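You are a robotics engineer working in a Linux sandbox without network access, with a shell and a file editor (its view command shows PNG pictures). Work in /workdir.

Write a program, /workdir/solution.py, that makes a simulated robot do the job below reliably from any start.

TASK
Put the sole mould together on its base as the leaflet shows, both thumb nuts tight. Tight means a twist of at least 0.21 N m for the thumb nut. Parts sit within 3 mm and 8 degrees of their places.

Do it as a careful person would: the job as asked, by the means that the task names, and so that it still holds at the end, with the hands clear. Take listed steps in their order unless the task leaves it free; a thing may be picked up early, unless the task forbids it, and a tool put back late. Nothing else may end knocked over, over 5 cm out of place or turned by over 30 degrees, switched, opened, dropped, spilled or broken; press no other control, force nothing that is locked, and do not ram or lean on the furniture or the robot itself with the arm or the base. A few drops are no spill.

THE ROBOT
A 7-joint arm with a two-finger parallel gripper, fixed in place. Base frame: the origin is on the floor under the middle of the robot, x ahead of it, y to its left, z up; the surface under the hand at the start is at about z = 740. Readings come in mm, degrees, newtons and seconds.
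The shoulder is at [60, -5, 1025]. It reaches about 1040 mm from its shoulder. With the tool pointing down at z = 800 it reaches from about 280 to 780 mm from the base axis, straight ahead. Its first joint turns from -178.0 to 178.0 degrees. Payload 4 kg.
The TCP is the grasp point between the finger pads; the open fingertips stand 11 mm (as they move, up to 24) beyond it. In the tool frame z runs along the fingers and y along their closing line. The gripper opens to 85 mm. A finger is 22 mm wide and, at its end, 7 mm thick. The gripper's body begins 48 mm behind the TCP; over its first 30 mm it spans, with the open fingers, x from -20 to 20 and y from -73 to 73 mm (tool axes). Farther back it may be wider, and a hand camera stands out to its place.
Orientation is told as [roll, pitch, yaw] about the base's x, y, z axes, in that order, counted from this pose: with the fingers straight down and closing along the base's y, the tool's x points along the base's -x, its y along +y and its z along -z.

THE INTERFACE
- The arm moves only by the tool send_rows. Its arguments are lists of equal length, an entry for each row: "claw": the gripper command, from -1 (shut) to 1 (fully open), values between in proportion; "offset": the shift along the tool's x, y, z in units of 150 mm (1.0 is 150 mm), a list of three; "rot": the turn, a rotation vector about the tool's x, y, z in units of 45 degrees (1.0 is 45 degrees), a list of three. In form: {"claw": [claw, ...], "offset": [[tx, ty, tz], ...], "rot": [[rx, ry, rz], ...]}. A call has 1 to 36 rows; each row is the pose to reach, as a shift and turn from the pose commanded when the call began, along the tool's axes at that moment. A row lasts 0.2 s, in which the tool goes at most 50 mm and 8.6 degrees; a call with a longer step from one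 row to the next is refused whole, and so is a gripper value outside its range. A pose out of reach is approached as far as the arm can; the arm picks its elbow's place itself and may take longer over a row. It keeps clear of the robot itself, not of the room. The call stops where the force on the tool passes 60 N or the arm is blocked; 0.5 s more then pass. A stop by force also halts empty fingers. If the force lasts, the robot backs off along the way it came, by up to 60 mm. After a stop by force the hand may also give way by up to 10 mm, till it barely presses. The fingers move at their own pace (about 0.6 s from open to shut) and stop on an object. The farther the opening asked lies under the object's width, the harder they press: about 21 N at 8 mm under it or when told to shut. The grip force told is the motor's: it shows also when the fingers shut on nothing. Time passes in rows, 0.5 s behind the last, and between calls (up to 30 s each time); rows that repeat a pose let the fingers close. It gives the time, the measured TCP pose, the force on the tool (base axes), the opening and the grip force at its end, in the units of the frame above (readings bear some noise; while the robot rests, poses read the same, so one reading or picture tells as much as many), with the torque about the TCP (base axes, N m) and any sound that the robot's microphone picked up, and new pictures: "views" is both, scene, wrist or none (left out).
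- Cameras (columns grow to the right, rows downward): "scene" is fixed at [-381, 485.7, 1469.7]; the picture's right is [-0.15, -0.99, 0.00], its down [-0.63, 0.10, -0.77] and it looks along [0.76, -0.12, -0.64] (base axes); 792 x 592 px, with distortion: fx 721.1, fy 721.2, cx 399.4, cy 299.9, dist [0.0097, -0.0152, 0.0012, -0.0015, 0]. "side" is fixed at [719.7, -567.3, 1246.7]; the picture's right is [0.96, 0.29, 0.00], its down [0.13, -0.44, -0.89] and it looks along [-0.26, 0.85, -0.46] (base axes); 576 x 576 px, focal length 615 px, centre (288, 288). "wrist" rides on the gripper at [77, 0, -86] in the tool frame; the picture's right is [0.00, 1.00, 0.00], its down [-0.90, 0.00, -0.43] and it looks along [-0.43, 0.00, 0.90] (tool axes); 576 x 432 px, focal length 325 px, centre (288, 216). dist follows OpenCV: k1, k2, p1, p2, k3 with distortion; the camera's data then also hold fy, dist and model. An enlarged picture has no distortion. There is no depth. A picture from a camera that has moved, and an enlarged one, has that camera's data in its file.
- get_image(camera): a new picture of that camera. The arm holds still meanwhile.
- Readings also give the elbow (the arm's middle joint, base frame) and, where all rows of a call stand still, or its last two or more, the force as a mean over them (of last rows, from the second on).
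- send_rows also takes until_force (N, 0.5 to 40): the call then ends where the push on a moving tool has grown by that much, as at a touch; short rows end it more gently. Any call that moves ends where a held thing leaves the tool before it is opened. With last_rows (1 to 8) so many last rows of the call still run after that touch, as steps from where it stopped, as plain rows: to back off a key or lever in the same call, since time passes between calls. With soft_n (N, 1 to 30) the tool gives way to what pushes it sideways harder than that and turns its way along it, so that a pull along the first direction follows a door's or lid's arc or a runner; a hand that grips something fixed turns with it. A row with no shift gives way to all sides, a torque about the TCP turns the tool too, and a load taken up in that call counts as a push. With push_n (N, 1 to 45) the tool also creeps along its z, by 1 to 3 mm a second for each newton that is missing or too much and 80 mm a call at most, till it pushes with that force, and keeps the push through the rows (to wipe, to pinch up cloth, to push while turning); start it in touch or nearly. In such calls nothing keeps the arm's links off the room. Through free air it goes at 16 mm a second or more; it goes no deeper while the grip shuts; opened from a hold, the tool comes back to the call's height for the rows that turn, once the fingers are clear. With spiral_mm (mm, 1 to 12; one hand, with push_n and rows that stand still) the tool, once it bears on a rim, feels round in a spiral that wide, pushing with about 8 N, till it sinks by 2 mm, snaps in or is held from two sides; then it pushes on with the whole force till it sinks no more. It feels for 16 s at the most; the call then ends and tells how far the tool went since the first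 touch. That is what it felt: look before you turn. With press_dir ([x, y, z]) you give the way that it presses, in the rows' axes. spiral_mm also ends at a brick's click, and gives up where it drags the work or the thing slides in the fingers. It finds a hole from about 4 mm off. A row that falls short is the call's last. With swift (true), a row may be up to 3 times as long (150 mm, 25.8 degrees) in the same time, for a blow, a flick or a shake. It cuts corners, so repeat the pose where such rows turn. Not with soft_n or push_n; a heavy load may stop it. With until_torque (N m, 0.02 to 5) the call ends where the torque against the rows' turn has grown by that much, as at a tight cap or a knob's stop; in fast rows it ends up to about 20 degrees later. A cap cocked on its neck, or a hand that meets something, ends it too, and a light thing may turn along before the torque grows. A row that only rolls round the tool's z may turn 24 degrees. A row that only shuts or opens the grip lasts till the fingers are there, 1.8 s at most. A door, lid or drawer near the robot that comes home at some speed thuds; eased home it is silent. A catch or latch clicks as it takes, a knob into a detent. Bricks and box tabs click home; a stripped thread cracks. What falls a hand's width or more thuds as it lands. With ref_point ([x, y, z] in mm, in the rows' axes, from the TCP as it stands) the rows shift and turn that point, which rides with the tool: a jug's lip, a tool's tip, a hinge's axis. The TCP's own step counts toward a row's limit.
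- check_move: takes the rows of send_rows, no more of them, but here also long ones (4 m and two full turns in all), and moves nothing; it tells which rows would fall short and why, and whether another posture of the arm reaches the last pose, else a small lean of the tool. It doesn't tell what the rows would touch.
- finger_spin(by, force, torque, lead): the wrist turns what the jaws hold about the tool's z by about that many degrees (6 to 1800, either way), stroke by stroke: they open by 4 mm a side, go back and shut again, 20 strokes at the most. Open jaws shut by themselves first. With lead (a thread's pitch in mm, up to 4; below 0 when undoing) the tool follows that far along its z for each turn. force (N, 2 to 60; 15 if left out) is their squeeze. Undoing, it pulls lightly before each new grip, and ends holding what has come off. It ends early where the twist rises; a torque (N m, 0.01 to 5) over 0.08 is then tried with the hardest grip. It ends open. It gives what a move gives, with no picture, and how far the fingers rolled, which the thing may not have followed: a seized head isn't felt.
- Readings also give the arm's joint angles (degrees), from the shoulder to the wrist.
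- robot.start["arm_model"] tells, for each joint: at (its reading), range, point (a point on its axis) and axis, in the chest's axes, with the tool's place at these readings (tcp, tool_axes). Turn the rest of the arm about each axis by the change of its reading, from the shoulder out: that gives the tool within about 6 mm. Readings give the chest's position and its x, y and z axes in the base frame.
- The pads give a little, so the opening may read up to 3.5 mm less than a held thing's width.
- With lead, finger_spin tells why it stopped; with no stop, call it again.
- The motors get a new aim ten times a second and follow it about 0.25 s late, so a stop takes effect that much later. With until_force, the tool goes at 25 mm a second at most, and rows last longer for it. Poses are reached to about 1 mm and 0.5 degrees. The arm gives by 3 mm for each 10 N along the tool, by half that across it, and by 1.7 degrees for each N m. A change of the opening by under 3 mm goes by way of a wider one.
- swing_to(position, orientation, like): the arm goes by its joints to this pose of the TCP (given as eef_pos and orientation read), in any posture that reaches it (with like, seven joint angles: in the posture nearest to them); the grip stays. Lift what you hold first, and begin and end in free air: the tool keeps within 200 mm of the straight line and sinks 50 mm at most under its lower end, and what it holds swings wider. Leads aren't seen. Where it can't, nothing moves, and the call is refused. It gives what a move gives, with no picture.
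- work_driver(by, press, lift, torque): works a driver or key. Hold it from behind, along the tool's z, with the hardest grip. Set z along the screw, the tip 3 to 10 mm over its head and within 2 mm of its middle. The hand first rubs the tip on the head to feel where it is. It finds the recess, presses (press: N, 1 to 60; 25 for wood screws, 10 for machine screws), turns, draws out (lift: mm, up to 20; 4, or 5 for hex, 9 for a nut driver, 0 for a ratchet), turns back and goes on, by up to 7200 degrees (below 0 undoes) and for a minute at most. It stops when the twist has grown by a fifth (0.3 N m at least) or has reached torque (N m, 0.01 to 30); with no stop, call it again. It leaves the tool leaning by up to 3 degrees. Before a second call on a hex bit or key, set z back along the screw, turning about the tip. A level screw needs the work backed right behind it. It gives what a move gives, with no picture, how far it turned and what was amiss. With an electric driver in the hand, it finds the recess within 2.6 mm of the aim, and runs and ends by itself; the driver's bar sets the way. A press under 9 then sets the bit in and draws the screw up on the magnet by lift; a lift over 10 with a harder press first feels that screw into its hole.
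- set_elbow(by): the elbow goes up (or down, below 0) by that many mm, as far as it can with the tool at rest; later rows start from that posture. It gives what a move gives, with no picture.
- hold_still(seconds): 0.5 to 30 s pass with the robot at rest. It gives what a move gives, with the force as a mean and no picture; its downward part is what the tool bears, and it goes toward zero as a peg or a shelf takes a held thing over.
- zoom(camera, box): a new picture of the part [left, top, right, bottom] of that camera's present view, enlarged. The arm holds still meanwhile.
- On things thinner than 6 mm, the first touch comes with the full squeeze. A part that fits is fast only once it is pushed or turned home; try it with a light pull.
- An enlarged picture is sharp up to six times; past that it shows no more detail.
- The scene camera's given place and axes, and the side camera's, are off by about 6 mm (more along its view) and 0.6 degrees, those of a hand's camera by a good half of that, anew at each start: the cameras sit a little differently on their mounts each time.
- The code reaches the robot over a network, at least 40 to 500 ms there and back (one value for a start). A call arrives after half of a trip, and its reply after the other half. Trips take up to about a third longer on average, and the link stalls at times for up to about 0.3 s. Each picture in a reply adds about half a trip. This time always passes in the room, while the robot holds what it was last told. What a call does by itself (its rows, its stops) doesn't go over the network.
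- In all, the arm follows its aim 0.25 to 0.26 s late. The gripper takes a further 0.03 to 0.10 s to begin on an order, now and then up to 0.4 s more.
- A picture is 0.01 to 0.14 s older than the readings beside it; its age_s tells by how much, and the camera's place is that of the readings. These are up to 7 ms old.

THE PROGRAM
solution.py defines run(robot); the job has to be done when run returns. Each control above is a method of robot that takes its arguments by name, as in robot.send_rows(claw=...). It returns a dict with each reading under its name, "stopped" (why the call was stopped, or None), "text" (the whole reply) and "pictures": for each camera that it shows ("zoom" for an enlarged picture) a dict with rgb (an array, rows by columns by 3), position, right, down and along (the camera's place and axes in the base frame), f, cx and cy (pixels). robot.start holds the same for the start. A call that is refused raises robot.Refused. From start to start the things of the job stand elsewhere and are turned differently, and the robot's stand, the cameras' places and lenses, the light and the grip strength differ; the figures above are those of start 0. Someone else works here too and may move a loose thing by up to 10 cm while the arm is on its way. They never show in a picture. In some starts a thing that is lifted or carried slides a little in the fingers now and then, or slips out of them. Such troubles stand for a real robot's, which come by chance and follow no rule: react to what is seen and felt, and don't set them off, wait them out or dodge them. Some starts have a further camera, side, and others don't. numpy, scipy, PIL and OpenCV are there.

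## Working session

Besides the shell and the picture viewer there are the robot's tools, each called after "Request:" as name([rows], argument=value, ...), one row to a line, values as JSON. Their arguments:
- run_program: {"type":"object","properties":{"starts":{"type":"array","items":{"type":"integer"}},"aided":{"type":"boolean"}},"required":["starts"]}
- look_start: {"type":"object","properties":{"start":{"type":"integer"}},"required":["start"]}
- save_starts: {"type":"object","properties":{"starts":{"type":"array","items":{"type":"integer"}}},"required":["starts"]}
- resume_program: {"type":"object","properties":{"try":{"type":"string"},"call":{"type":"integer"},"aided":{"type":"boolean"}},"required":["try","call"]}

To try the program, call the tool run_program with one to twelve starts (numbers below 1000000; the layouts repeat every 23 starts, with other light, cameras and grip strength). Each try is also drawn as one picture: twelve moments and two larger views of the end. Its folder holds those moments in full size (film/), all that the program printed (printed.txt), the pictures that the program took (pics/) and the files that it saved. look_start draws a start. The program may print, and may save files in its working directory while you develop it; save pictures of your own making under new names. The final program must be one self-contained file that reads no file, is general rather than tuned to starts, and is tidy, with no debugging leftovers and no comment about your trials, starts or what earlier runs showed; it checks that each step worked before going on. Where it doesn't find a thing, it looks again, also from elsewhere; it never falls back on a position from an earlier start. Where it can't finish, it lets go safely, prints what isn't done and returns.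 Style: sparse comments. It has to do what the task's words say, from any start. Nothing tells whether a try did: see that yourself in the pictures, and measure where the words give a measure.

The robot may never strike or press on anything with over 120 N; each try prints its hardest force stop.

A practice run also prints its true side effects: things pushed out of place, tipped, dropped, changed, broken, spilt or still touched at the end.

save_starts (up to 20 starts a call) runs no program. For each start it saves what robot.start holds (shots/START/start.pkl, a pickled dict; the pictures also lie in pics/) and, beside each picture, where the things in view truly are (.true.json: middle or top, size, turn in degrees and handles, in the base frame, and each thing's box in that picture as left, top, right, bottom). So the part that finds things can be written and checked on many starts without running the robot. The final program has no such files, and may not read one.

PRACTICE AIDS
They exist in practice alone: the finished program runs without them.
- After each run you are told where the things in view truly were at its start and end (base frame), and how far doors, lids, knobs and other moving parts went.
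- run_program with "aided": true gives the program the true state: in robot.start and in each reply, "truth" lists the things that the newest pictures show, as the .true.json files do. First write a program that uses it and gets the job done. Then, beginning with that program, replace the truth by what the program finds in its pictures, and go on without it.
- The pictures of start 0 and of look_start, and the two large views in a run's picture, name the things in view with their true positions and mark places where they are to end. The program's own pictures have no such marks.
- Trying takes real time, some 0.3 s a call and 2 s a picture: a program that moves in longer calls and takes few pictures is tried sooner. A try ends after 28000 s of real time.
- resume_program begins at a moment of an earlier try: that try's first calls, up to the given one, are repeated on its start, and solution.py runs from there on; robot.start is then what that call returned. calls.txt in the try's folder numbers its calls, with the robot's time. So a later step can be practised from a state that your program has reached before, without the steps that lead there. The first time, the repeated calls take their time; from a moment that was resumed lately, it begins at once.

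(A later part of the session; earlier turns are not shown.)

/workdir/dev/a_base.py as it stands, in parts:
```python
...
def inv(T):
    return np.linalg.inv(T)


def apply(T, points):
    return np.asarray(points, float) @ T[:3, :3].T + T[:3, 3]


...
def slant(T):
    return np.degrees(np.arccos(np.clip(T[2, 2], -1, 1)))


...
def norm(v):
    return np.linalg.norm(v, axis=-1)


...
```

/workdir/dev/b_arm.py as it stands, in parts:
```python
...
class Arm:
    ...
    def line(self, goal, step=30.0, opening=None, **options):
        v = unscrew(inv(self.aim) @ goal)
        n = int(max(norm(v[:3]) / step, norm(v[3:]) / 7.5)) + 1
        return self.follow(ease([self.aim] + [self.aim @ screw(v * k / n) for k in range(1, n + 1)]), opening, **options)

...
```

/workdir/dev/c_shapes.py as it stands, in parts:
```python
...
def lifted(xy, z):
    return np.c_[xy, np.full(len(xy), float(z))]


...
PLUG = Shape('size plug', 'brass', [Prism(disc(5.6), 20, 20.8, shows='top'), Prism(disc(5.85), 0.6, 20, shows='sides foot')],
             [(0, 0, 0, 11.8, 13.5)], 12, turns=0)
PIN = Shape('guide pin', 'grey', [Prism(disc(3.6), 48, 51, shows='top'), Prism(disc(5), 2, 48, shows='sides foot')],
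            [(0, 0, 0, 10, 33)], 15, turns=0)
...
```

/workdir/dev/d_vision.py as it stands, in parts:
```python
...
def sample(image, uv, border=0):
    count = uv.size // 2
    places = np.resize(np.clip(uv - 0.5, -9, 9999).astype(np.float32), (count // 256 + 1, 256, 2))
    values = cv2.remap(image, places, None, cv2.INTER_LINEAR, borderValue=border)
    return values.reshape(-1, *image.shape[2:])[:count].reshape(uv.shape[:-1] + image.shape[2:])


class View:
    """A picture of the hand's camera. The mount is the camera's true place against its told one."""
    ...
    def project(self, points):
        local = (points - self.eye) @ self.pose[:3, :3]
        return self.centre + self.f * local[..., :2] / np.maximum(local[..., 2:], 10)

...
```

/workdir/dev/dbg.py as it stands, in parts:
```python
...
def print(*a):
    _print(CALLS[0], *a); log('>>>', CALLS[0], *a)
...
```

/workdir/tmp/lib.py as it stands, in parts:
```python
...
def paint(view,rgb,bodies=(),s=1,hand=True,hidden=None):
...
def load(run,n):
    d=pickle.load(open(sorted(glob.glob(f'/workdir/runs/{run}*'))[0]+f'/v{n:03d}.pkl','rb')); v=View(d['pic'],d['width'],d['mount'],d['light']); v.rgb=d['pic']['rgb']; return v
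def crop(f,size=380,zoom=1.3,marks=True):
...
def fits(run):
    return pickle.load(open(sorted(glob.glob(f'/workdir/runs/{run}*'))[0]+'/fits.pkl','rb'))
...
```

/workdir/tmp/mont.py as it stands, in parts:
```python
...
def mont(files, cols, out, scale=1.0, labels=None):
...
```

```bash
cd /workdir/dev; cat e_plan.py e2_fallen.py; cat dbg.py m1.py e8.py ed.py
```

```text
# ---------------------------------------------------------------- planning

TILTS = (0, 8, -8, 16, 24, -16, 32, 40, 48, 56)
LEANS = (0, 7, -7, 14, -14, 20, -20)
HAND_BLOCKS = [block((38, -45, 45, -62), (46, -46, 46, -200)), block((16, -18, 18, -70), (16, -18, 18, -100)) + [78, 0, 0],
               block((12, -18, 18, -95), (12, -18, 18, -125)) - [50, 0, 0], block((20, -48, 48, -145), (20, -48, 48, -170)) + [60, 0, 0]]
BARRED = 100
GROUND_LOW, GROUND_CELL = np.array([-1000.0, -1100.0]), 5.0


class Thing:
    """A part in the room; once mounted, its place is kept against its host."""

    def __init__(self, shape, place, host=None):
        self.shape, self.place, self.host = shape, place, host

    @property
    def pose(self):
        return self.host.pose @ self.place if self.host else self.place


@lru_cache(None)
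def hand_points(opening):
    weights = [np.kron([1 - c, c], np.kron([1 - a, a], [1 - b, b]))
               for a in np.linspace(0, 1, 6) for b in (0, 0.5, 1) for c in (0, 0.1, 0.3, 0.6, 1)]
    y, tip = opening / 2, tip_reach(opening)
    knuckle = block((14, y + 10, y + 29, tip - 44), (16, y, y + 31, tip - 60))
    return np.vstack([np.array(weights) @ corners for corners in [*finger_blocks(opening), knuckle, knuckle * [1, -1, 1], *HAND_BLOCKS]])


def footprint(prism, T):
    top = apply(T, lifted(prism.outline, prism.high))
    if slant(T) < 10:
        return top[:, :2], top[:, 2].max()
    both = np.vstack([top, apply(T, lifted(prism.outline, prism.low))])
    return cv2.convexHull(both[:, :2].astype(np.float32))[:, 0], both[:, 2].max()


class Relief:
    """The heights of the things round a place. What isn't seen to be table may be a wall."""

    def __init__(self, things, centre, table, off_table):
        self.low, self.table, self.off_table = centre[:2] - 220, table, off_table
        self.heights = np.full((440, 440), table, np.float32)
        prints = [footprint(p, t.pose) for t in things if norm(t.pose[:2, 3] - centre[:2]) < 400 for p in t.shape.prisms]
        for outline, top in sorted(prints, key=lambda p: p[1]):
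            cv2.fillPoly(self.heights, [np.round((outline - self.low) * 8).astype(np.int32)], float(top), shift=3)
        self.near, self.wide = (cv2.dilate(self.heights, cv2.getStructuringElement(cv2.MORPH_ELLIPSE, (n, n))) for n in (3, 9))
        self.solid = cv2.erode(self.heights, cv2.getStructuringElement(cv2.MORPH_ELLIPSE, (9, 9)))

    def under(self, points, heights):
        column, row = np.clip(np.round(points[:, :2] - self.low).astype(int), 0, 439).T
        return heights[row, column]

    def outside(self, points):
        """How far the points are from what is known to be table."""
        return sample(self.off_table, (points[:, :2] - GROUND_LOW) / GROUND_CELL + 0.5)

    def room(self, reach):
        """Whether bare table lies this far round the centre."""
        ring = (self.low + 220 + disc(reach + 20) - GROUND_LOW) / GROUND_CELL + 0.5
        column, row = np.indices(self.heights.shape) - 220
        return sample(self.off_table, ring).max() == 0 and self.heights[np.hypot(column, row) < reach].max() < self.table + 1

    def cost(self, T, opening):
        """What it takes to put the tool there: BARRED or more if it can't be done."""
        effort = max(strain(T), strain(raised(T, 70)))
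        if effort > 1.15:
            return BARRED * effort
        points = apply(T, hand_points(round(opening)))
        near, wide = ((self.under(points, heights) - points[:, 2]).max() for heights in (self.near, self.wide))
        outside = self.outside(points)
        wall = np.max((outside > 5) * (self.table + 20 + 1.4 * outside - points[:, 2]))
        return BARRED * (near > 0.3) + 0.6 * (wide > 0.3) + min(wall / 20, 2) + 0.3 * effort + 10 * max(effort - 0.9, 0)


def headings(shape):
    return [turn(z=a) for a in range(0, 360, 360 // shape.turns if shape.turns else 15)]


def holds(shape, leans=(0,)):
    """The tool's poses on a part, with the width that it grips and how awkward each one is."""
    for tilt, lean, (rank, (x, y, direction, width, tip)) in product(TILTS, leans, enumerate(shape.grips)):
        height = (2 + abs(np.sin(np.radians(lean))) * (width / 2 + 6) if lean else tip) + 11 * abs(np.sin(np.radians(tilt)))
        for flip in (90, -90) if shape.turns == 1 else (90,):
            fingers = flat(x, y, height, direction + flip) @ DOWN @ shift(0.18 * tilt) @ turn(x=lean) @ turn(y=tilt)
            yield fingers @ shift(z=-tip_reach(width)), width, 0.5 * rank + max(tilt / 16, -tilt / 7) + abs(lean) / 3


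class Plan:
    """How to take a part from its pose to a seat or, with none given, just to lift it."""

    def __init__(self, shape, pose, source, seat=None, target=None):
        self.cost = np.inf
        for grip, width, awkward in holds(shape, LEANS if seat is None and shape in (RED, BLUE) else (0,)):
            if awkward >= self.cost:
                continue
            cost, i, gap = min((source.cost(pose @ spin @ grip, width + gap) + 3 / gap, i, gap)
                               for i, spin in enumerate(headings(shape)) for gap in (16, 8))
            cost += awkward + (0 if seat is None else drop_off(shape, seat, inv(grip), width, target)[0])
            if cost < self.cost:
                self.cost, self.spin, self.grip, self.width, self.opening = cost, headings(shape)[i], grip, width, width + gap

    def pick(self, pose):
        return pose @ self.spin @ self.grip


def drop_off(shape, seat, hold, width, relief):
    """The cost of putting a held part on the seat, the heading that is best for it and the room to open."""
    cost, i, gap = min((relief.cost(raised(seat @ spin @ inv(hold), shape.drop), width + gap - 6) + 2 / gap, i, gap)
                       for i, spin in enumerate(headings(shape)) for gap in (10, 4))
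    return cost, seat @ headings(shape)[i], gap


def stroke(nut, relief):
    """The tool's first and last hold on a nut for one clockwise stroke, as a pose and an angle."""
    options = []
    for grip, width, awkward in holds(NUT):
        costs = [relief.cost(nut @ spin @ grip, width + 12) for spin in headings(NUT)]
        for first in range(24):
            for count in range(3, 13):
                worst = max(costs[first - k] for k in range(count + 1))
                options.append((worst + awkward + 12 / count, 15 * count, headings(NUT)[first] @ grip))
    return min(options, key=lambda option: option[0])


def vantage(target, distance, roll, tilt):
    """A pose of the tool from which its camera sees the target over the fingers."""
    camera = tool_pose(target, roll, tilt) @ CAMERA
    camera[:3, 3] = target
    T = camera @ shift(0, 0.1 * distance, -distance) @ inv(CAMERA)
    for _ in range(30):
        if strain(T) > 0.85:
            T = shift(*polar(radius(T[:3, 3]) * 0.96 + 20, azimuth(T[:3, 3]), T[2, 3]) - T[:3, 3]) @ T
    return T


# ---------------------------------------------------------------- fallen parts

@lru_cache(None)
def attitudes(shape):
    """The ways that a part may come to lie, about its middle."""
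    big, found = shape.size > 60, []
    for tilt in (0, 8, 16, 24, 90, 180) if big else np.arange(0, 181, 22.5):
        ring = 1 if tilt % 180 == 0 else 8 if big else int(16 * np.sin(np.radians(tilt)))
        for about in np.arange(ring if shape.turns else 1) * 360 / ring:
            for yaw in np.arange(0, 360 / max(shape.turns, 1) if shape.turns or ring > 1 else 1, 5 if big else 15):
                found.append(turn(z=yaw) @ turn(y=tilt) @ turn(z=about) @ shift(*-shape.middle))
    return found


def flipped(shape, T, x=180, y=0, z=0):
    return T @ shift(*shape.middle) @ turn(x, y, z) @ shift(*-shape.middle)


def unlike(shape, A, B):
    """How far apart two poses put the part's points."""
    points = shape.corners[::7] if shape.turns else shape.middle + np.outer([-1, 1], UP) * shape.size
    return norm(apply(A, points) - apply(B, points)).max()


class Silhouette(View):
    """A view cut down to one colour, in which a shiny part shows its outline alone."""
    tolerance = 1.5

    def __init__(self, view, colour, things):
        self.__dict__.update(view.__dict__)
        base = things[0]
        self.skin, plate = view.colour(colour), view.hidden([base]) > view.hidden()
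        if colour == 'black':
            self.skin[(view.chroma[..., 2] < view.light[2] - 0.9) & (view.hidden() == 0)] = 1
        bare = view.chroma[plate & (view.colour('navy') > 0)]
        if len(bare) > 100:
            self.skin[plate & (norm((view.chroma - np.median(bare, axis=0)) * [2, 2, 1]) < 0.33)] = 0
        self.explained = view.hidden([t for t in things if t.shape.colour == colour])
        if colour in PRINTS:
            cv2.fillPoly(self.explained, [view.project(apply(base.pose, lifted(PRINTS[colour], PLATE))).astype(np.int32)], 1)
        self.glow = cv2.GaussianBlur(self.skin, (0, 0), 1.2)[..., None].repeat(3, 2) + 1

    def body(self, shape, T):
        mask = np.zeros_like(self.hand)
        for prism in shape.prisms:
            cv2.fillConvexPoly(mask, cv2.convexHull(self.project(apply(T, prism.corners)).astype(np.int32)), 1)
        return mask

    def edges(self, shape, T, hidden, floor=0):
        edges, seen = super().edges(shape, T, hidden, floor)
        inside = cv2.erode(self.body(shape, T), np.ones((5, 5)))
        return edges[sample(inside, self.project(apply(T, edges[:, :3]))) == 0], seen

    def overlap(self, shape, T, hidden):
        """The colour well inside the outline, less that just outside it."""
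        body, scale = self.body(shape, T), self.f / norm(T[:3, 3] - self.eye)
        depth = (cv2.distanceTransform(body, cv2.DIST_L2, 3) - cv2.distanceTransform(1 - body, cv2.DIST_L2, 3)) / scale
        inner, outer = (self.skin[zone & (hidden == 0)] for zone in (depth > 2.5, abs(depth + 3.5) < 1.5))
        return inner.mean() * (1 - outer.mean()) if len(inner) and len(outer) else 0.0


class Search:
    """Looks in several views for a part that may lie in any way."""

    def __init__(self, views, shape, things, relief):
        self.views, self.shape, self.things, self.relief = views, shape, things, relief
        self.outlines = [Silhouette(view, shape.colour, things) for view in views]
        inside = shape.middle + 0.8 * (shape.surface - shape.middle) if shape.size < 60 else lifted(shape.skin, shape.middle[2])
        self.inside = np.random.default_rng(0).permutation(inside)

    def suspects(self, tries):
        """Groups of places where the part's middle may be, first those whose colour nothing else explains."""
        shape, relief = self.shape, self.relief
        cell = np.clip(shape.size / 8, 2, 6)
        steps = np.arange(10, 430, cell).astype(int)
        column, row, z = (a.ravel() for a in np.meshgrid(steps, steps, relief.table + np.arange(2, 80, cell)))
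        highest = cv2.dilate(relief.heights, np.ones((int(shape.size) * 2,) * 2))
        keep = (z > relief.solid[row, column] + 1) & (z < highest[row, column] + min(shape.size, 30))
        places = np.c_[relief.low + np.c_[column, row], z][keep]
        places = places[relief.outside(places) < 15]
        seen, tinted, fresh = np.zeros((3, len(places)))
        for view in self.outlines:
            uv = view.project(places)
            visible = sample(view.skyline(self.things), uv, 9999) < places[:, 2]
            solid = cv2.morphologyEx(cv2.morphologyEx(view.skin, cv2.MORPH_OPEN, np.ones((3, 3))), cv2.MORPH_CLOSE, np.ones((13, 13)))
            colour = visible * sample(solid, uv)
            seen, tinted, fresh = seen + visible, tinted + colour, fresh + colour * (sample(view.explained, uv) == 0)
        keep = (tinted > 1.5) & (tinted > 0.6 * seen)
        places, weights = places[keep], (0.02 + (fresh[keep] / seen[keep]) ** 2) * (tinted[keep] / seen[keep]) ** 3
        for _ in range(tries):
            if not len(places):
                return
            probes = places[::1 + len(places) // 400]
            heaps = np.array([weights[group].sum() for group in cKDTree(places).query_ball_point(probes, 0.7 * shape.size)])
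            heaps *= (heaps * cell ** 3 > 0.004 * shape.size ** 3) / (1 + norm(probes[:, :2] - relief.low - 220) / 100)
            if not heaps.any():
                return
            near = norm(places - probes[heaps.argmax()]) < max(30, shape.size)
            yield places[near]
            places, weights = places[~near], weights[~near]

    def rough_poses(self, places):
        """The poses round these places that agree best with the edges and colours of the views."""
        shape, centre, sights, scored, best = self.shape, places.mean(0), [], [], []
        for view, outline in zip(self.views, self.outlines):
            uv, scale = view.project(centre), view.f / norm(centre - view.eye)
            if (uv > 10).all() and (uv < view.size - 10).all():
                seen, stride = 1 - view.hidden().astype(np.float32), np.array([1, view.size[0]])
                maps = edge_maps(170 * view.glow ** 0.25, seen, 1 + 2 * int(np.clip(shape.size / 14, 1.5, 4) * scale))
                sights.append((view, uv, stride, view.project(places).astype(int) @ stride, maps, np.maximum(outline.skin, 0.6 * (1 - seen))))
        for attitude in attitudes(shape) if sights else ():
            T = shift(*centre) @ attitude
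            inside = apply(T, self.inside[:16])
            tint = np.mean([skin.take(at[:, None] + np.round(view.project(inside) - uv).astype(int) @ stride, mode='clip').mean(1)
                            for view, uv, stride, at, _, skin in sights], axis=0)
            keep, score = np.argsort(-tint)[:150], 0
            if tint[keep[0]] < 0.5:
                continue
            for view, uv, stride, at, maps, _ in sights:
                edges = np.vstack([prism.edges(apply(inv(T), view.eye)) for prism in shape.prisms])
                edges = edges[::1 + len(edges) // 50]
                points = view.project(apply(T, edges[:, :3]))
                along = view.project(apply(T, edges[:, :3] + 0.1 * edges[:, 3:6])) - points
                bins = np.round(np.arctan2(along[:, 1], along[:, 0]) * 12 / np.pi + 6).astype(int) % 12
                offsets = bins * maps[0].size + np.round(points - uv).astype(int) @ stride
                score = score + maps.take(at[keep, None] + offsets, mode='clip').mean(1) / len(sights)
            score *= 0.3 + 0.7 * np.minimum(tint[keep] / 0.85, 1)
            scored.append((score.max(), shift(*places[keep[score.argmax()]]) @ attitude))
        for score, T in sorted(scored, key=lambda s: -s[0])[:200]:
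            if len(best) < 8 and score > 0.25 and all(unlike(shape, T, other) > 0.3 * shape.size for other in best):
                best.append(T)
        return best

    def fit(self, guess, span=4):
        """A fit in all views and axes. Its merit is low unless it has the part's colour and rests on something."""
        shape, relief = self.shape, self.relief
        shiny = shape in (PIN, PLUG, BUSH, NUT) and 30 < slant(guess) < 150
        lying = shiny and abs(slant(guess) - 90) < 0.5
        top = apply(guess, shape.corners)[:, 2].max()
        first, *more = [(view, view.hidden(self.things, top)) for view in (self.outlines if shiny else self.views)]
        for span in (span, span / 2, 2):
            fit = Fit(first[0], shape, guess, FREE * [1, 1, 1, 0.5, 1e-4 if lying else 1, 1], first[1], span, more=more)
            guess = fit.pose
            if fit.support < 0.3:
                break
        fit.merit = 0.0
        if len(fit.matches) < 2:
            return fit
        if shiny:
            overlap = np.mean([m.view.overlap(shape, guess, m.view.hidden(self.things, top)) for m in fit.matches])
            fit.support = (0.4 * fit.support + 0.6 * overlap) * (1 if lying else 0.92)
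        points = apply(guess, shape.surface)
        sunk = np.percentile(relief.under(points, relief.solid) - points[:, 2], 98)
        afloat = (points[:, 2] - relief.under(points, relief.wide)).min()
        shown = np.hstack([sample(np.dstack([1 - view.hand, view.skin, view.skin > view.explained]).astype(np.float32),
                                  view.project(apply(guess, self.inside))).T for view in self.outlines]).sum(1) + 1e-9
        fit.sunk, fit.afloat, fit.tinted = sunk, afloat, shown[1:] / shown[0]
        fit.merit = (fit.support * np.clip(1.3 - max(sunk, afloat) / 8, 0, 1) * min(0.2 + 1.1 * shown[1] / shown[0], 1)
                     * min(0.8 + 0.3 * shown[2] / shown[1], 1))
        return fit

    def best(self, tries=8):
        """The best fit at each place where the part may be, the surest first."""
        shape, best = self.shape, []
        for places in self.suspects(tries):
            fits = [self.fit(T, max(4, shape.size / 7)) for T in self.rough_poses(places)]
            for T in [fit.pose for fit in sorted(fits, key=lambda f: -f.support)[:1] if fit.support > 0.45]:
                fits += [self.fit(flipped(shape, T, *half)) for half in 180 * np.eye(3)[:3 if shape.turns else 1]]
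                best.append(max(fits, key=lambda f: f.merit))
            if best and best[-1].merit > 0.82:
                break
        return sorted(best, key=lambda f: -f.merit)


def rests(shape):
    """The ways to lay a part on the table, each with the quarter turns that are left till it is upright."""
    sides = [90, -90]
    if shape.turns:
        hull = Prism(cv2.convexHull(shape.face.outline.astype(np.float32))[:, 0].astype(float), 0, 1)
        broad = norm(np.roll(hull.outline, -1, 0) - hull.outline) > 30
        sides = [a for a in np.degrees(np.arctan2(*hull.walls[broad].T[::-1]))
                 if any(abs(np.cos(np.radians(a - grip[2]))) < 0.2 for grip in shape.grips)]
    ways = [(0, np.eye(4)), (0 if shape in REVERSIBLE else 2, turn(x=180)), *[(1, turn(y=90) @ turn(z=-a)) for a in sides]]
    return [(left, shift(*-apply(R, shape.middle)[:2], -apply(R, shape.corners)[:, 2].min()) @ R) for left, R in ways]


def pinches(shape):
    """Frames on a part whose y the fingers can close along, with the width and the points that they touch there."""
    for x, y, direction, width, tip in shape.grips[:2 if shape.turns else 1]:
        prism = min(shape.prisms, key=lambda p: abs(np.clip(tip + 5, p.low, p.high) - tip - 5))
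        heights = np.arange(prism.low + 0.5, prism.high)
        yield flat(x, y, heights.mean(), direction + 90), width, np.outer(heights - heights.mean(), UP)
    if shape.turns and shape is not LID:
        yield shift(*shape.middle) @ turn(x=90), shape.height, np.insert(disc(3)[::6], 1, 0, axis=1)


def strain_of_tilt(R):
    """How awkward it is for the hand to work on the table in this attitude."""
    tilt, lean = np.degrees(np.arctan2(R[2, 0], -R[2, 2])), abs(np.degrees(np.arcsin(np.clip(R[2, 1], -1, 1))))
    return max(tilt / 30, -tilt / 20) + lean / 6 + BARRED * (not -42 < tilt < 59 or lean > 24)


class Regrip:
    """How to take a fallen part so that it can be laid down as nearly upright as may be."""

    def __init__(self, shape, pose, source):
        self.cost, lowest = np.inf, apply(pose, shape.corners)[:, 2].min()
        tips = np.array([(x, 0, z) for x in np.arange(-26, 26, 1.0) for z in np.arange(-20, 36, 1.0)])
        spins = [turn()] if shape.turns else headings(shape)
        for (left, rest), (frame, width, patch), angle, roll in product(rests(shape), pinches(shape), range(0, 360, 5), (0, 180)):
            hand = frame @ turn(y=angle) @ turn(z=roll)
            placing = 12 * left + strain_of_tilt(rest @ hand)
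            for spin in spins if placing < min(self.cost, BARRED) else ():
                awkward = placing + strain_of_tilt(pose @ spin @ hand)
                if awkward >= min(self.cost, BARRED):
                    continue
                corners = tips[:, None] + [(x, y, 0) for x in (-11, 11) for y in (-width / 2 - 5, width / 2 + 5)]
                below = apply(pose @ spin @ hand, corners)[..., 2].min(1) - lowest
                after = apply(rest @ hand, corners)[..., 2].min(1) + 2 * (shape is WASHER)
                touched = apply(inv(hand) @ frame, patch) - tips[:, None]
                touched = np.clip(np.minimum(11 - abs(touched[..., 0]), 12 - abs(touched[..., 2] + 12)) / 1.5, 0, 1).sum(1)
                weight = apply(inv(hand), shape.middle) - tips + [0, 0, 6]
                loss = 8 / (touched + 0.01) + norm(weight[:, ::2]) / 25 + 1 / np.clip(np.minimum(below, after), 0.01, 4)
                for floor in (0.8, 4, 8):
                    i = np.argmin(loss + BARRED * ((below < floor) | (after < 1)))
                    grip = hand @ shift(*tips[i] - [0, 0, tip_reach(width)])
                    cost, gap = min((source.cost(pose @ spin @ grip, width + gap) + 6 / gap, gap) for gap in (18, 8))
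                    cost += awkward + loss[i] + BARRED * (touched[i] < 2)
                    if cost < self.cost:
                        self.cost, self.spin, self.grip, self.width, self.opening = cost, spin, grip, width, width + gap
                        self.left, self.rest = left, rest

    def pick(self, pose):
        return pose @ self.spin @ self.grip


import pickle, time, sys
np.set_printoptions(precision=1, suppress=True, linewidth=220)
LOG = []
_vi = View.__init__
def _init(self, picture, width, mount, light=None):
    _vi(self, picture, width, mount, light); self.n = len(LOG)
    LOG.append(self.n)
    pickle.dump(dict(pic=picture, width=width, mount=mount, light=light), open(f'v{self.n:03d}.pkl', 'wb'))
View.__init__ = _init
CALLS = [0]
class Counting:
    def __init__(self, robot): self._r = robot; self.start = robot.start; self.Refused = robot.Refused
    def __getattr__(self, name):
        f = getattr(self._r, name)
        def g(**k):
            if CALLS[0] > 1300 or time.time() - T0 > 3600: raise SystemError('cap')
            r = f(**k); CALLS[0] += 1
            st = r.get('stopped')
            extra = [l for l in r['text'].splitlines() if l != st and any(w in l.lower() for w in ('sound', 'short', 'reach', 'heard'))]
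            if st and 'as much as was asked' not in st or extra: log('    !', CALLS[0], name, st, extra, r.get('eef_pos'))
            return r
        return g
def log(*a):
    with open('log.txt', 'a') as f: _print(*a, file=f)
_print = print
def print(*a):
    _print(CALLS[0], *a); log('>>>', CALLS[0], *a)
FITS = []; STEP = [-1]; T0 = time.time()
def note(self, what, *a):
    arm = self.arm; tag = f'{CALLS[0]:3d} {what:7s}'
    if a and isinstance(a[0], Fit):
        f = a[0]; ref = a[1].pose if isinstance(a[1], Thing) else f.view.tool @ a[1]
        FITS.append(dict(what=what, n=f.view.n, shape=f.shape.name, guess=ref, pose=f.pose, q=f.quality, load=arm.load)); pickle.dump(FITS, open('fits.pkl', 'wb'))
        extra = ('F', arm.force, np.array(arm.reply['wrist_torque']) * 100, 'w', arm.width) if what == 'held' else ()
        log(tag, f'v{f.view.n} {f.shape.name} q{f.quality:.2f} u{f.support:.2f} s{f.seen:.2f}', unscrew(inv(ref) @ f.pose), *extra)
    elif what == 'plan':
        p = a[0]; log(tag, f'cost {p.cost:.2f} w{p.width} tilt {slant(p.grip @ DOWN):.0f} lean {np.degrees(np.arcsin(p.grip[2, 1])):.0f} open {p.opening}', '' if a[1] else 'RELAY')
    elif what == 'seen':
        log(tag, f'v{a[0].n}', a[1].shape.name, unscrew(inv(a[2]) @ a[1].pose)[[0, 1, 5]], a[1].pose[:3, 3])
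    elif what == 'step':
        STEP[0] += 1; save_state(self, STEP[0]); log('==', STEP[0], a[0].name, round(time.time() - T0))
    elif what == 'stock':
        log(tag, f'v{len(LOG)}', 'missing', [s.name for s in SEARCH_ORDER if self.missing(s)]); save_state(self, f'c{CALLS[0]}')
    elif a and isinstance(a[0], np.ndarray) and a[0].shape == (4, 4):
        log(tag, 'err', arm.pose[:3, 3] - a[0][:3, 3], unscrew(inv(a[0]) @ arm.pose)[3:], 'F', arm.force, 'w', arm.width, arm.reply['grip_force'], 't', arm.reply['t'], *a[1:])
    else: log(tag, *a)
Job.note = note
SHAPES = {s.name: s for s in list(globals().values()) if isinstance(s, Shape)}
def save_state(job, step):
    d = {k: v for k, v in job.__dict__.items() if k not in ('robot', 'arm', 'things', 'base', 'off_table', 'views', 'held', 'tight')}
    d['arm'] = {k: v for k, v in job.arm.__dict__.items() if k not in ('robot', 'reply')}
    d['reply'] = {k: v for k, v in job.arm.reply.items() if k != 'pictures'}
    d['things'] = [(t.shape.name, t.place, job.things.index(t.host) if t.host else None) for t in job.things]
    d['calls'] = CALLS[0]; d['step'] = step
    pickle.dump(d, open(f'state{step}.pkl', 'wb'))
def load_state(robot):
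    import base64, zlib
    d = pickle.loads(zlib.decompress(base64.b64decode(STATE)))
    job = Job.__new__(Job); job.robot = robot; job.arm = Arm.__new__(Arm); job.arm.__dict__.update(d.pop('arm')); job.arm.robot = robot; job.arm.reply = d.pop('reply')
    T = d.pop('things'); job.things = [Thing(SHAPES[n], p) for n, p, h in T]; job.held = None
    for t, (n, p, h) in zip(job.things, T): t.host = None if h is None else job.things[h]
    job.base = job.things[0]; CALLS[0] = d.pop('calls'); step = d.pop('step'); job.__dict__.update(d)
    job.take_stock([])
    return job, step
STATE = None
STATE = None
def run(robot):
    t0 = time.time()
    job = Job(Counting(robot))
    job.survey(); log('mount', unscrew(job.mount), 'base', unscrew(job.base.pose))
    bad = 0
    for k in range(18):
        save_state(job, k); log('==', k, STEPS[k][0].name, round(time.time() - t0))
        try:
            job.do(*STEPS[k])
        except (Stuck, Trouble, IndexError) as e:
            print('STUCK', k, e); bad += 1
            if bad > 2 or job.arm.load: break
    print('end', round(time.time() - t0))
def run(robot):
    job = Job(Counting(robot)); arm = job.arm
    job.survey()
    rng = np.random.default_rng(int(abs(robot.start['eef_pos'][0]) * 10))
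    out = []
    for k in (4, 5, 6, 0, 7, 1, 13, 2, 16, 3, 14, 17, 10, 12):
        shape = STEPS[k][0]
        try:
            thing = min(job.of(shape), key=lambda t: radius(t.pose[:3, 3]))
            job.take(thing, job.base.pose @ shift(z=40))
            a = arm.aim[:3, 3]; b = apply(job.base.pose, [rng.uniform(-70, 70), rng.uniform(-30, 30), 0])
            p = a + (b - a) * min(1, rng.uniform(0.1, 1.6)); p = polar(min(radius(p), 680), azimuth(p), 0)
            T = job.clear(tool_pose(p + [0, 0, 780], rng.choice([-80, 80]), rng.uniform(0, 45) if shape.reach < 50 else 0))
            job.move(T)
            arm.load = 0
            arm.follow([shift(*rng.normal(0, 8, 2)) @ T] * 3, 85)
            truth = robot.get_image(camera='scene')['truth']
            views = job.look_round(np.r_[p[:2], job.table]); truth2 = arm.robot._r.get_image(camera='wrist')['truth']
            out.append(dict(shape=shape.name, at=p, views=[v.n for v in views], truth=truth + truth2,
                            things=[(t.shape.name, t.pose) for t in job.things], table=job.table, ground=job.ground))
            known = [t.pose[:2, 3] for t in job.of(shape)] + [o['c'] for o in out[:-1] if o['shape'] == shape.name and 'c' in o]
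            c = [o for o in truth + truth2 if o['name'].split()[-1] == shape.name.split()[-1] and all(norm(o['centre'][:2] - q) > 14 for q in known)]
            if c:
                o = min(c, key=lambda o: norm(o['centre'][:2] - p[:2])); out[-1].update(c=np.array(o['centre'][:2]), true=o)
                log('drop', shape.name, np.array(o['centre']), 'tilt', o['tilt'], 'went', round(norm(o['centre'][:2] - p[:2])))
                if shape in (PIN, PLUG, NUT, CORE):
                    v = job.look_from(vantage(np.array(o['centre']), 170, 0, 16)); u = v.project(np.array(o['centre'])); h = 30 * v.f / norm(v.eye - o['centre'])
                    z = robot.zoom(camera='wrist', box=[int(max(0, u[0] - h)), int(max(0, u[1] - h)), int(min(576, u[0] + h)), int(min(432, u[1] + h))])
                    cv2.imwrite(f'zoom{k}.png', z['pictures']['zoom']['rgb'][..., ::-1]); out[-1]['close'] = v.n
            pickle.dump(out, open('drops.pkl', 'wb'))
        except (Trouble, Stuck, ValueError, robot.Refused) as e:
            log('fail', shape.name, e); arm.load = 0; arm.resync(); job.move(job.clear(arm.aim), 85)
import re
def sub(f,a,b,n=1):
    s=open('/workdir/dev/'+f).read(); assert a in s,(f,a); open('/workdir/dev/'+f,'w').write(s.replace(a,b,n))
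def swap(f,name,new):
    """replace a def/class (by name) with new text"""
    s=open('/workdir/dev/'+f).read()
    m=re.search(r'^( *)(def|class) '+name+r'\b.*?(?=^\1\S|^ {0,3}\S|\Z)' if False else r'^( *)(def|class) '+name+r'\b',s,re.M); assert m,name
    ind=len(m.group(1)); lines=s[m.start():].split('\n'); k=1
    while k<len(lines) and (not lines[k].strip() or len(lines[k])-len(lines[k].lstrip())>ind): k+=1
    while not lines[k-1].strip(): k-=1
    open('/workdir/dev/'+f,'w').write(s[:m.start()]+new.strip('\n')+'\n'+'\n'.join(lines[k:]))
```

View /workdir/start0/pics/000_scene.png

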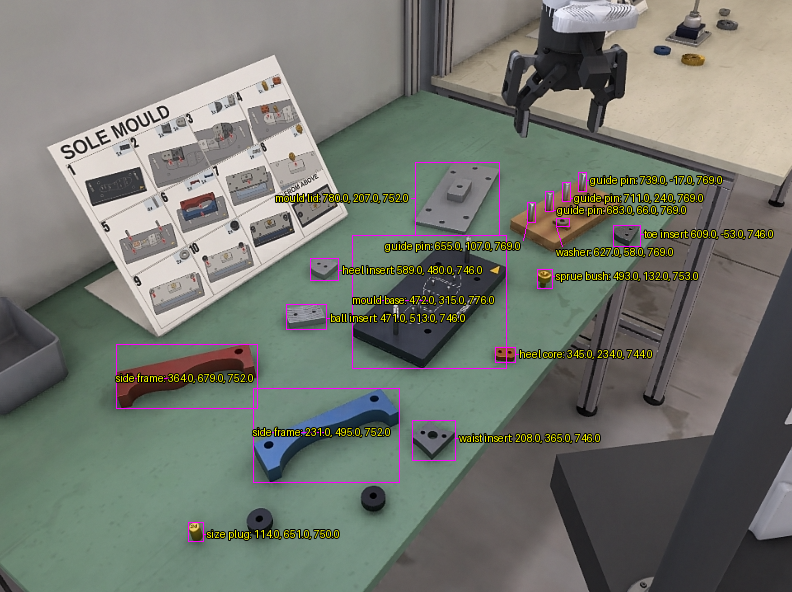

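```bash
cd /workdir; ls runs | tail -30; ls runs/022_start14; ls tmp; cat tmp/lib.py tmp/t8.py; nproc; free -g
```

```text
015_start2
015_start4
016_start1
017_start1
018_start1
018_start19
018_start2
018_start4
019_start1
019_start24
019_start47
020_start1
020_start47
021_start0
021_start1
021_start10
021_start11
021_start12
021_start13
021_start3
021_start5
021_start6
021_start7
021_start8
021_start9
022_start14
022_start16
022_start17
022_start18
023_start0
calls.txt
drops.pkl
film
film.png
log.txt
pics
printed.txt
solution.py
statec33.pkl
v000.pkl
v001.pkl
v002.pkl
v003.pkl
v004.pkl
v005.pkl
v006.pkl
v007.pkl
v008.pkl
v009.pkl
v010.pkl
v011.pkl
v012.pkl
v013.pkl
v014.pkl
v015.pkl
v016.pkl
v017.pkl
v018.pkl
v019.pkl
v020.pkl
v021.pkl
v022.pkl
v023.pkl
v024.pkl
v025.pkl
v026.pkl
v027.pkl
v028.pkl
v029.pkl
v030.pkl
v031.pkl
v032.pkl
v033.pkl
v034.pkl
v035.pkl
v036.pkl
v037.pkl
v038.pkl
v039.pkl
v040.pkl
v041.pkl
v042.pkl
v043.pkl
v044.pkl
v045.pkl
v046.pkl
v047.pkl
v048.pkl
v049.pkl
v050.pkl
v051.pkl
v052.pkl
v053.pkl
v054.pkl
v055.pkl
v056.pkl
v057.pkl
v058.pkl
v059.pkl
v060.pkl
v061.pkl
v062.pkl
v063.pkl
v064.pkl
v065.pkl
v066.pkl
v067.pkl
v068.pkl
v069.pkl
v070.pkl
v071.pkl
zoom4.png
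zoom5.png
zoom6.png
zoom7.png
V.pkl
a.png
a.txt
anom.py
b.png
b.txt
c1.py
c2.py
cal.py
col.py
edge.py
f14.png
f16.png
f17.png
f18.png
found14.pkl
found16.pkl
found17.pkl
found18.pkl
geo1.py
geo2.py
geo3.py
k.py
k2.py
k3.py
lib.py
m.png
m0.png
m12.png
m18.png
m6.png
mont.py
n1.py
n2.py
n3.py
o.png
o1.txt
o2.txt
p1.py
p2.py
p3.py
q1.py
q2.py
q3.py
q4.py
q5.py
rect.py
studs.py
t1.py
t2.py
t3.py
t4.py
t5.py
t6.py
t7.py
t8.py
t9.py
tab.py
v1.py
v2.py
import pickle,sys,time,glob
src=''.join(open('/workdir/dev/'+f).read() for f in ('a_base.py','b_arm.py','c_shapes.py','d_vision.py','e_plan.py','e2_fallen.py','f_job.py'))
exec(compile(src,'lib','exec'))
from mont import mont
np.set_printoptions(precision=2,suppress=True,linewidth=200)
def paint(view,rgb,bodies=(),s=1,hand=True,hidden=None):
    im=cv2.resize(rgb[...,::-1],None,fx=s,fy=s,interpolation=cv2.INTER_CUBIC)
    if hand:
        for c in cv2.findContours(view.hand,cv2.RETR_LIST,cv2.CHAIN_APPROX_NONE)[0]: cv2.polylines(im,[(c*s).astype(np.int32)],True,(255,255,0))
    for shape,T in bodies:
        e,_=view.edges(shape,T,view.hand if hidden is None else hidden)
        for u,k in zip(view.project(apply(T,e[:,:3]))*s-.5,e[:,6]):
            cv2.circle(im,(int(u[0]*16),int(u[1]*16)),10,[(0,0,255),(255,0,255),(0,255,255)][int(k)],-1,cv2.LINE_AA,4)
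    return im
M0=screw([2.22,0.09,4.52,0.05,0,0.12])
def load(run,n):
    d=pickle.load(open(sorted(glob.glob(f'/workdir/runs/{run}*'))[0]+f'/v{n:03d}.pkl','rb')); v=View(d['pic'],d['width'],d['mount'],d['light']); v.rgb=d['pic']['rgb']; return v
def crop(f,size=380,zoom=1.3,marks=True):
    v,s=f.view,f.shape
    c=v.project(apply(f.pose,[0,0,s.height/2])); h=int(max(20,max(s.reach,s.height*.4)*v.f/norm(v.eye-f.pose[:3,3])*zoom)); k=size/2/h
    A=np.array([[k,0,size/2-k*(c[0]-.5)-.5],[0,k,size/2-k*(c[1]-.5)-.5]])
    im=cv2.warpAffine(v.rgb[...,::-1],A,(size,size),flags=cv2.INTER_CUBIC)
    P=lambda u:tuple((((u-c)*k+size/2-.5)*16).astype(int).tolist())
    if hasattr(f,'matches') and f.matches: m_=f.matches[0]; f.points,f.marks,f.found=m_.points,m_.marks,m_.found
    if hasattr(f,'points'):
        for u,m,ok in zip(v.project(apply(f.pose,f.points)),f.marks,f.found):
            if ok and marks: cv2.line(im,P(u),P(m),(0,255,0),1,cv2.LINE_AA,4)
            cv2.circle(im,P(u),16,(0,0,255) if ok else (255,0,0),-1,cv2.LINE_AA,4)
    cv2.putText(im,f'{f.quality:.2f}',(5,size-8),0,.6,(255,255,255),2)
    return im
SH={s.name:s for s in list(globals().values()) if isinstance(s,Shape)}
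def fits(run):
    return pickle.load(open(sorted(glob.glob(f'/workdir/runs/{run}*'))[0]+'/fits.pkl','rb'))
def show(v,shape,T,size=380,zoom=1.3,text='',hidden=None,floor=0):
    f=Fit.__new__(Fit); f.view,f.shape,f.pose,f.quality=v,shape,T,0
    e,_=v.edges(shape,T,v.hidden() if hidden is None else hidden,floor); f.points=e[:,:3]; f.found=np.ones(len(e),bool); f.marks=np.zeros((len(e),2))
    im=crop(f,size,zoom,False); im[-28:,:60]=0; cv2.putText(im,text,(5,size-8),0,.5,(255,255,255),1); return im
from lib import *
for s in sys.argv[1].split(','):
    run=f'022_start{s}'; D=pickle.load(open(f'/workdir/runs/{run}/drops.pkl','rb')); old=pickle.load(open(f'found{s}.pkl','rb'))
    for k,d in enumerate(D):
        if k not in old: continue
        shape=SH[d['shape']]; pose=old[k]
        things=[Thing(SH[n],p) for n,p in d['things']]+[Thing(shape,pose)]
        solid = cv2.morphologyEx(d['ground'], cv2.MORPH_CLOSE, np.ones((9, 9))); off=cv2.distanceTransform(1 - solid, cv2.DIST_L2, 3) * GROUND_CELL
        t=time.time(); p=Regrip(shape,pose,Relief(things,pose[:3,3],d['table'],off))
        tl=lambda R:(round(np.degrees(np.arctan2(R[2, 0], -R[2, 2]))),round(np.degrees(np.arcsin(R[2,1]))))
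        print(s,k,f'{shape.name:15s} slant {slant(pose):4.0f} z {pose[2,3]-d["table"]:3.0f} r {radius(pose[:3,3]):.0f} cost {p.cost:5.1f} left {p.left} w {p.width} open {p.opening} pick',tl(p.pick(pose)),'roll',round(roll_of(p.pick(pose))),'put',tl(p.rest@p.grip),f'{time.time()-t:.1f}s',flush=True)
2
               total        used        free      shared  buff/cache   available
Mem:               3           0           3           0           0           3
Swap:              0           0           0
```

```bash
cd /workdir/tmp; cat mont.py; python3 - <<'E'
import cv2,glob,numpy as np
ims=[]
for s in (14,16,17,18):
    for k in (5,6,7):
        f=f'/workdir/runs/022_start{s}/zoom{k}.png'
        im=cv2.imread(f)
        if im is None: im=np.zeros((330,330,3),np.uint8)
        print(f,im.shape); im=cv2.resize(im,(330,330),interpolation=cv2.INTER_AREA); ims.append(im)
cv2.imwrite('a.png',np.vstack([np.hstack(ims[i::3]) for i in range(3)]))
E
ls /workdir/runs/022_start14/pics | grep -i zoom; cat /workdir/runs/022_start14/pics/$(ls /workdir/runs/022_start14/pics | grep -i zoom | grep json | head -1)
```

```text
import cv2, numpy as np, sys
def mont(files, cols, out, scale=1.0, labels=None):
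    ims=[cv2.imread(f) if isinstance(f,str) else f for f in files]
    h=max(i.shape[0] for i in ims); w=max(i.shape[1] for i in ims)
    rows=(len(ims)+cols-1)//cols
    M=np.zeros((rows*h,cols*w,3),np.uint8)
    for k,i in enumerate(ims):
        i=i.copy()
        if labels: cv2.putText(i,str(labels[k]),(5,20),0,0.7,(0,255,255),2)
        M[k//cols*h:k//cols*h+i.shape[0],k%cols*w:k%cols*w+i.shape[1]]=i
    if scale!=1: M=cv2.resize(M,None,fx=scale,fy=scale,interpolation=cv2.INTER_AREA if scale<1 else cv2.INTER_CUBIC)
    cv2.imwrite(out,M)
if __name__=='__main__':
    mont(sys.argv[4:],int(sys.argv[2]),sys.argv[1],float(sys.argv[3]),labels=[f.split('/')[-1][:-4] for f in sys.argv[4:]])
/workdir/runs/022_start14/zoom5.png (432, 576, 3)
/workdir/runs/022_start14/zoom6.png (432, 576, 3)
/workdir/runs/022_start14/zoom7.png (432, 576, 3)
/workdir/runs/022_start16/zoom5.png (432, 576, 3)
/workdir/runs/022_start16/zoom6.png (432, 576, 3)
/workdir/runs/022_start16/zoom7.png (432, 576, 3)
/workdir/runs/022_start17/zoom5.png (432, 576, 3)
/workdir/runs/022_start17/zoom6.png (432, 576, 3)
/workdir/runs/022_start17/zoom7.png (432, 576, 3)
/workdir/runs/022_start18/zoom5.png (432, 576, 3)
/workdir/runs/022_start18/zoom6.png (432, 576, 3)
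/workdir/runs/022_start18/zoom7.png (330, 330, 3)
065_zoom.json
065_zoom.png
091_zoom.json
091_zoom.png
114_zoom.json
114_zoom.png
156_zoom.json
156_zoom.png
{"position": [504.1, 365.7, 953.6], "right": [0.6371, -0.7709, -0.0018], "down": [-0.7606, -0.629, 0.1605], "along": [-0.1249, -0.1009, -0.987], "f": 1336.6, "cx": 320.9, "cy": 353.8, "age_s": 0.016}[ WARN:0@0.156] global loadsave.cpp:275 findDecoder imread_('/workdir/runs/022_start18/zoom7.png'): can't open/read file: check file path/integrity
```

View /workdir/tmp/a.png

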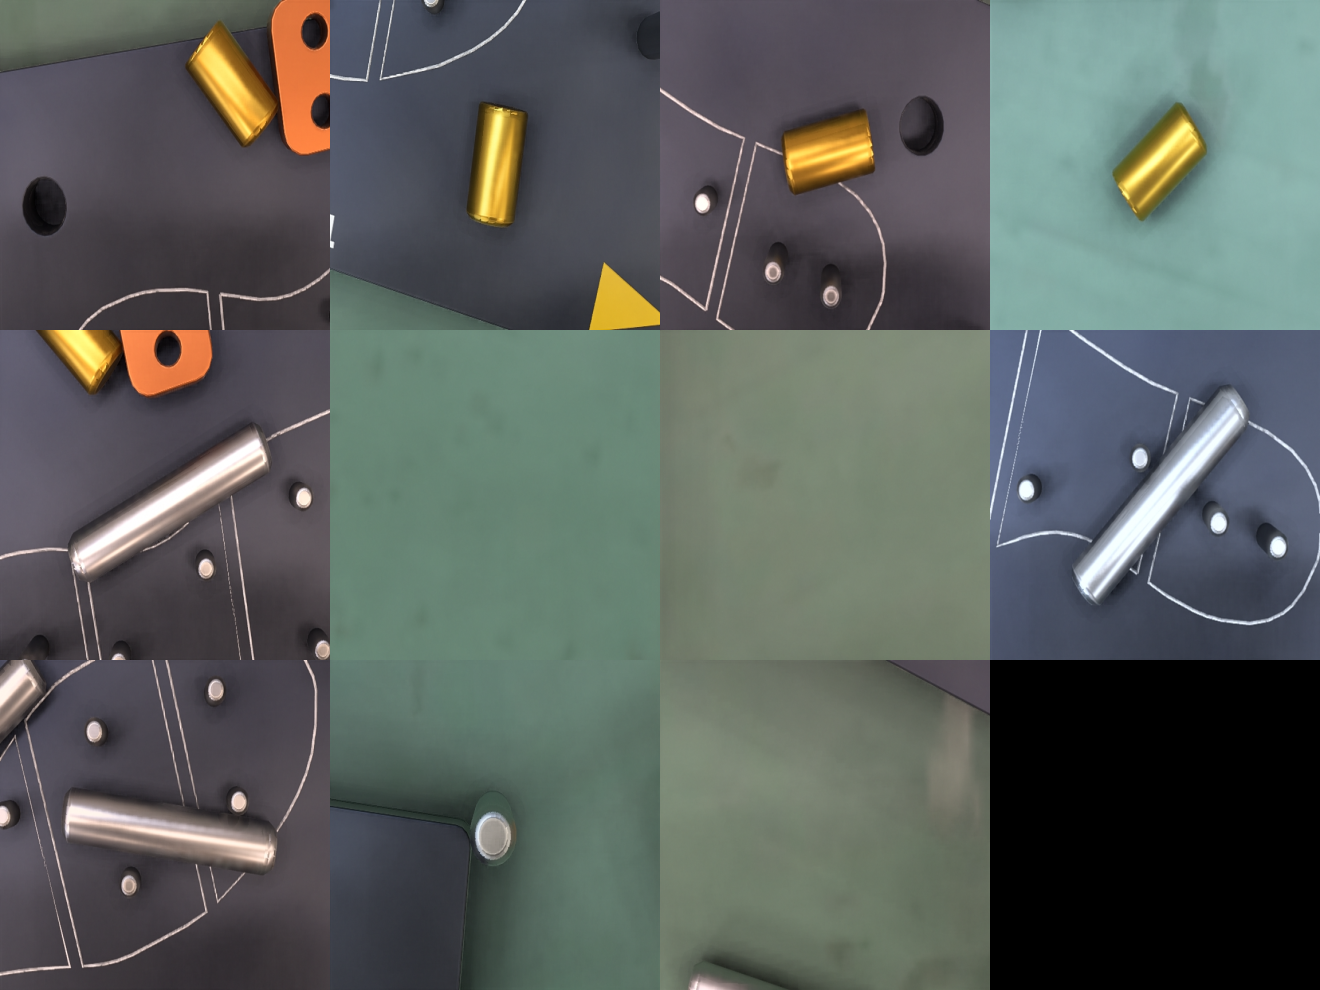

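```bash
cd /workdir/tmp; export OMP_NUM_THREADS=1; python3 - <<'E'
from lib import *
ims=[]
for s in (0,3,6,8):
    run=f'021_start{s}'
    F=[f for f in fits(run) if f['shape']=='size plug']
    for f in (F[0],F[-1]):
        v=load(run,f['n']); ims.append(crop(type('F',(),dict(view=v,shape=PLUG,pose=f['pose'],quality=0))(),300,2.0))
mont(ims,4,'a.png')
E
ls /workdir/runs | head -20; ls /workdir/runs/001*/pics /workdir/runs/002*/pics | head -60
```

```text
002_start0
003_start0
004_start0
005_start0
006_start0
007_start0
008_start0
008_start4
009_start1
009_start10
009_start14
009_start15
009_start19
009_start2
009_start5
009_start7
009_start9
010_start0
011_start0
012_start0
/workdir/runs/002_start0/pics:
001_zoom.png
002_zoom.pngls: cannot access '/workdir/runs/001*/pics': No such file or directory
```

View /workdir/tmp/a.png

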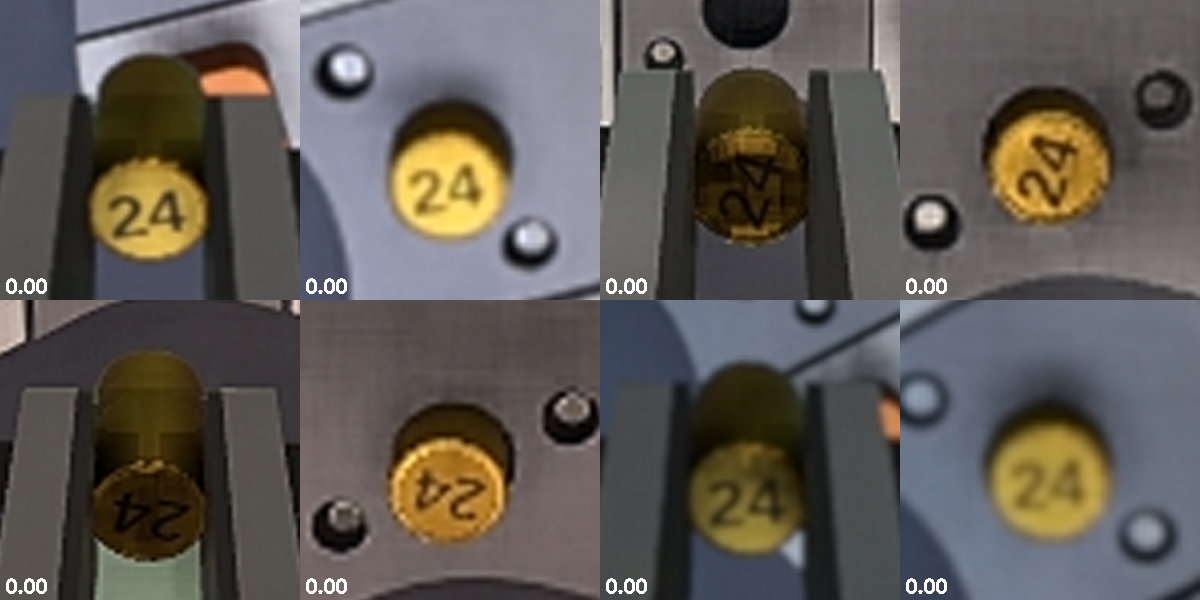

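```bash
cd /workdir/tmp; export OMP_NUM_THREADS=1; cat > w1.py <<'E'
from lib import *
import json
def zooms(s):
    run=f'/workdir/runs/022_start{s}'
    out={}
    for j in sorted(glob.glob(run+'/pics/*_zoom.json')):
        p=json.load(open(j)); im=cv2.imread(j[:-4]+'png'); p['rgb']=im[...,::-1]
        for k in (4,5,6,7):
            z=cv2.imread(f'{run}/zoom{k}.png')
            if z is not None and np.abs(z.astype(int)-im).mean()<1: out[k]=p
    return out
def profile(view,T,r,zs):
    eye=apply(inv(T),view.eye); a=np.arctan2(eye[1],eye[0])+np.radians(np.arange(-45,46,5))
    pts=np.array([lifted(r*np.c_[np.cos(a),np.sin(a)],z) for z in zs])
    tone=sample(view.glow**0.3,view.project(apply(T,pts)))
    return np.r_[0,norm(tone[2:]-tone[:-2]).mean(1),0]
ims=[]
import matplotlib
E
cat >> w1.py <<'E'
E
sed -i '$d' w1.py; cat >> w1.py <<'E'
for s in (14,16,17,18):
    D=pickle.load(open(f'/workdir/runs/022_start{s}/drops.pkl','rb')); old=pickle.load(open(f'found{s}.pkl','rb')); Z=zooms(s)
    idx=[k for k,d in enumerate(D) if d['shape']=='guide pin']
    for k,zk in zip(idx,(6,7)):
        if k not in old or zk not in Z: continue
        d=D[k]; v0=load(f'022_start{s}',d['close']); mount=inv(v0.told)@v0.pose
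        v=View(Z[zk],85,mount,v0.light); v.rgb=Z[zk]['rgb']; T=old[k]
        if abs(slant(T)-90)>30: continue
        zs=np.arange(-5,56,0.15)
        im=paint(v,v.rgb,[(PIN,T)],hand=False)
        pl=np.full((200,576,3),255,np.uint8)
        for r,c in ((5,(0,0,255)),(3.7,(255,0,0))):
            g=profile(v,T,r,zs); cv2.polylines(pl,[np.c_[(zs+5)*9.4,195-g*500].astype(np.int32)],False,c)
        for z in (0,1.7,3,48,49.3,51): cv2.line(pl,(int((z+5)*9.4),0),(int((z+5)*9.4),20),(0,0,0))
        ims.append(np.vstack([im,pl])); print(s,k,slant(T),d['true'])
mont(ims,3,'a.png',0.8)
E
python3 w1.py
```

```text
14 2 90.000014388104 {'name': 'guide pin', 'centre': [471.0, 336.0, 765.0], 'size': [10.0, 10.0, 51.0], 'yaw': 64.0, 'tilt': 90, 'foot_top_z': [758.0, 772.0]}
14 4 69.1623457617367 {'name': 'guide pin', 'centre': [487.0, 288.0, 765.0], 'size': [10.0, 10.0, 51.0], 'yaw': -154.0, 'tilt': 90, 'foot_top_z': [760.0, 770.0]}
16 2 66.4397653228997 {'name': 'guide pin', 'centre': [279.0, 336.0, 745.0], 'size': [10.0, 10.0, 51.0], 'yaw': 19.0, 'tilt': 90, 'foot_top_z': [740.0, 750.0]}
17 2 90.00000657534312 {'name': 'guide pin', 'centre': [495.0, 190.0, 745.0], 'size': [10.0, 10.0, 51.0], 'yaw': 71.0, 'tilt': 90, 'foot_top_z': [738.0, 752.0]}
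17 4 90.0000038227892 {'name': 'guide pin', 'centre': [372.0, 279.0, 745.0], 'size': [10.0, 10.0, 51.0], 'yaw': -153.0, 'tilt': 90, 'foot_top_z': [738.0, 752.0]}
18 2 90.00000097392049 {'name': 'guide pin', 'centre': [567.0, 398.0, 765.0], 'size': [10.0, 10.0, 51.0], 'yaw': 80.0, 'tilt': 90, 'foot_top_z': [759.0, 771.0]}[ WARN:0@2.718] global loadsave.cpp:275 findDecoder imread_('/workdir/runs/022_start18/zoom7.png'): can't open/read file: check file path/integrity
[ WARN:0@2.790] global loadsave.cpp:275 findDecoder imread_('/workdir/runs/022_start18/zoom7.png'): can't open/read file: check file path/integrity
[ WARN:0@2.858] global loadsave.cpp:275 findDecoder imread_('/workdir/runs/022_start18/zoom7.png'): can't open/read file: check file path/integrity
```

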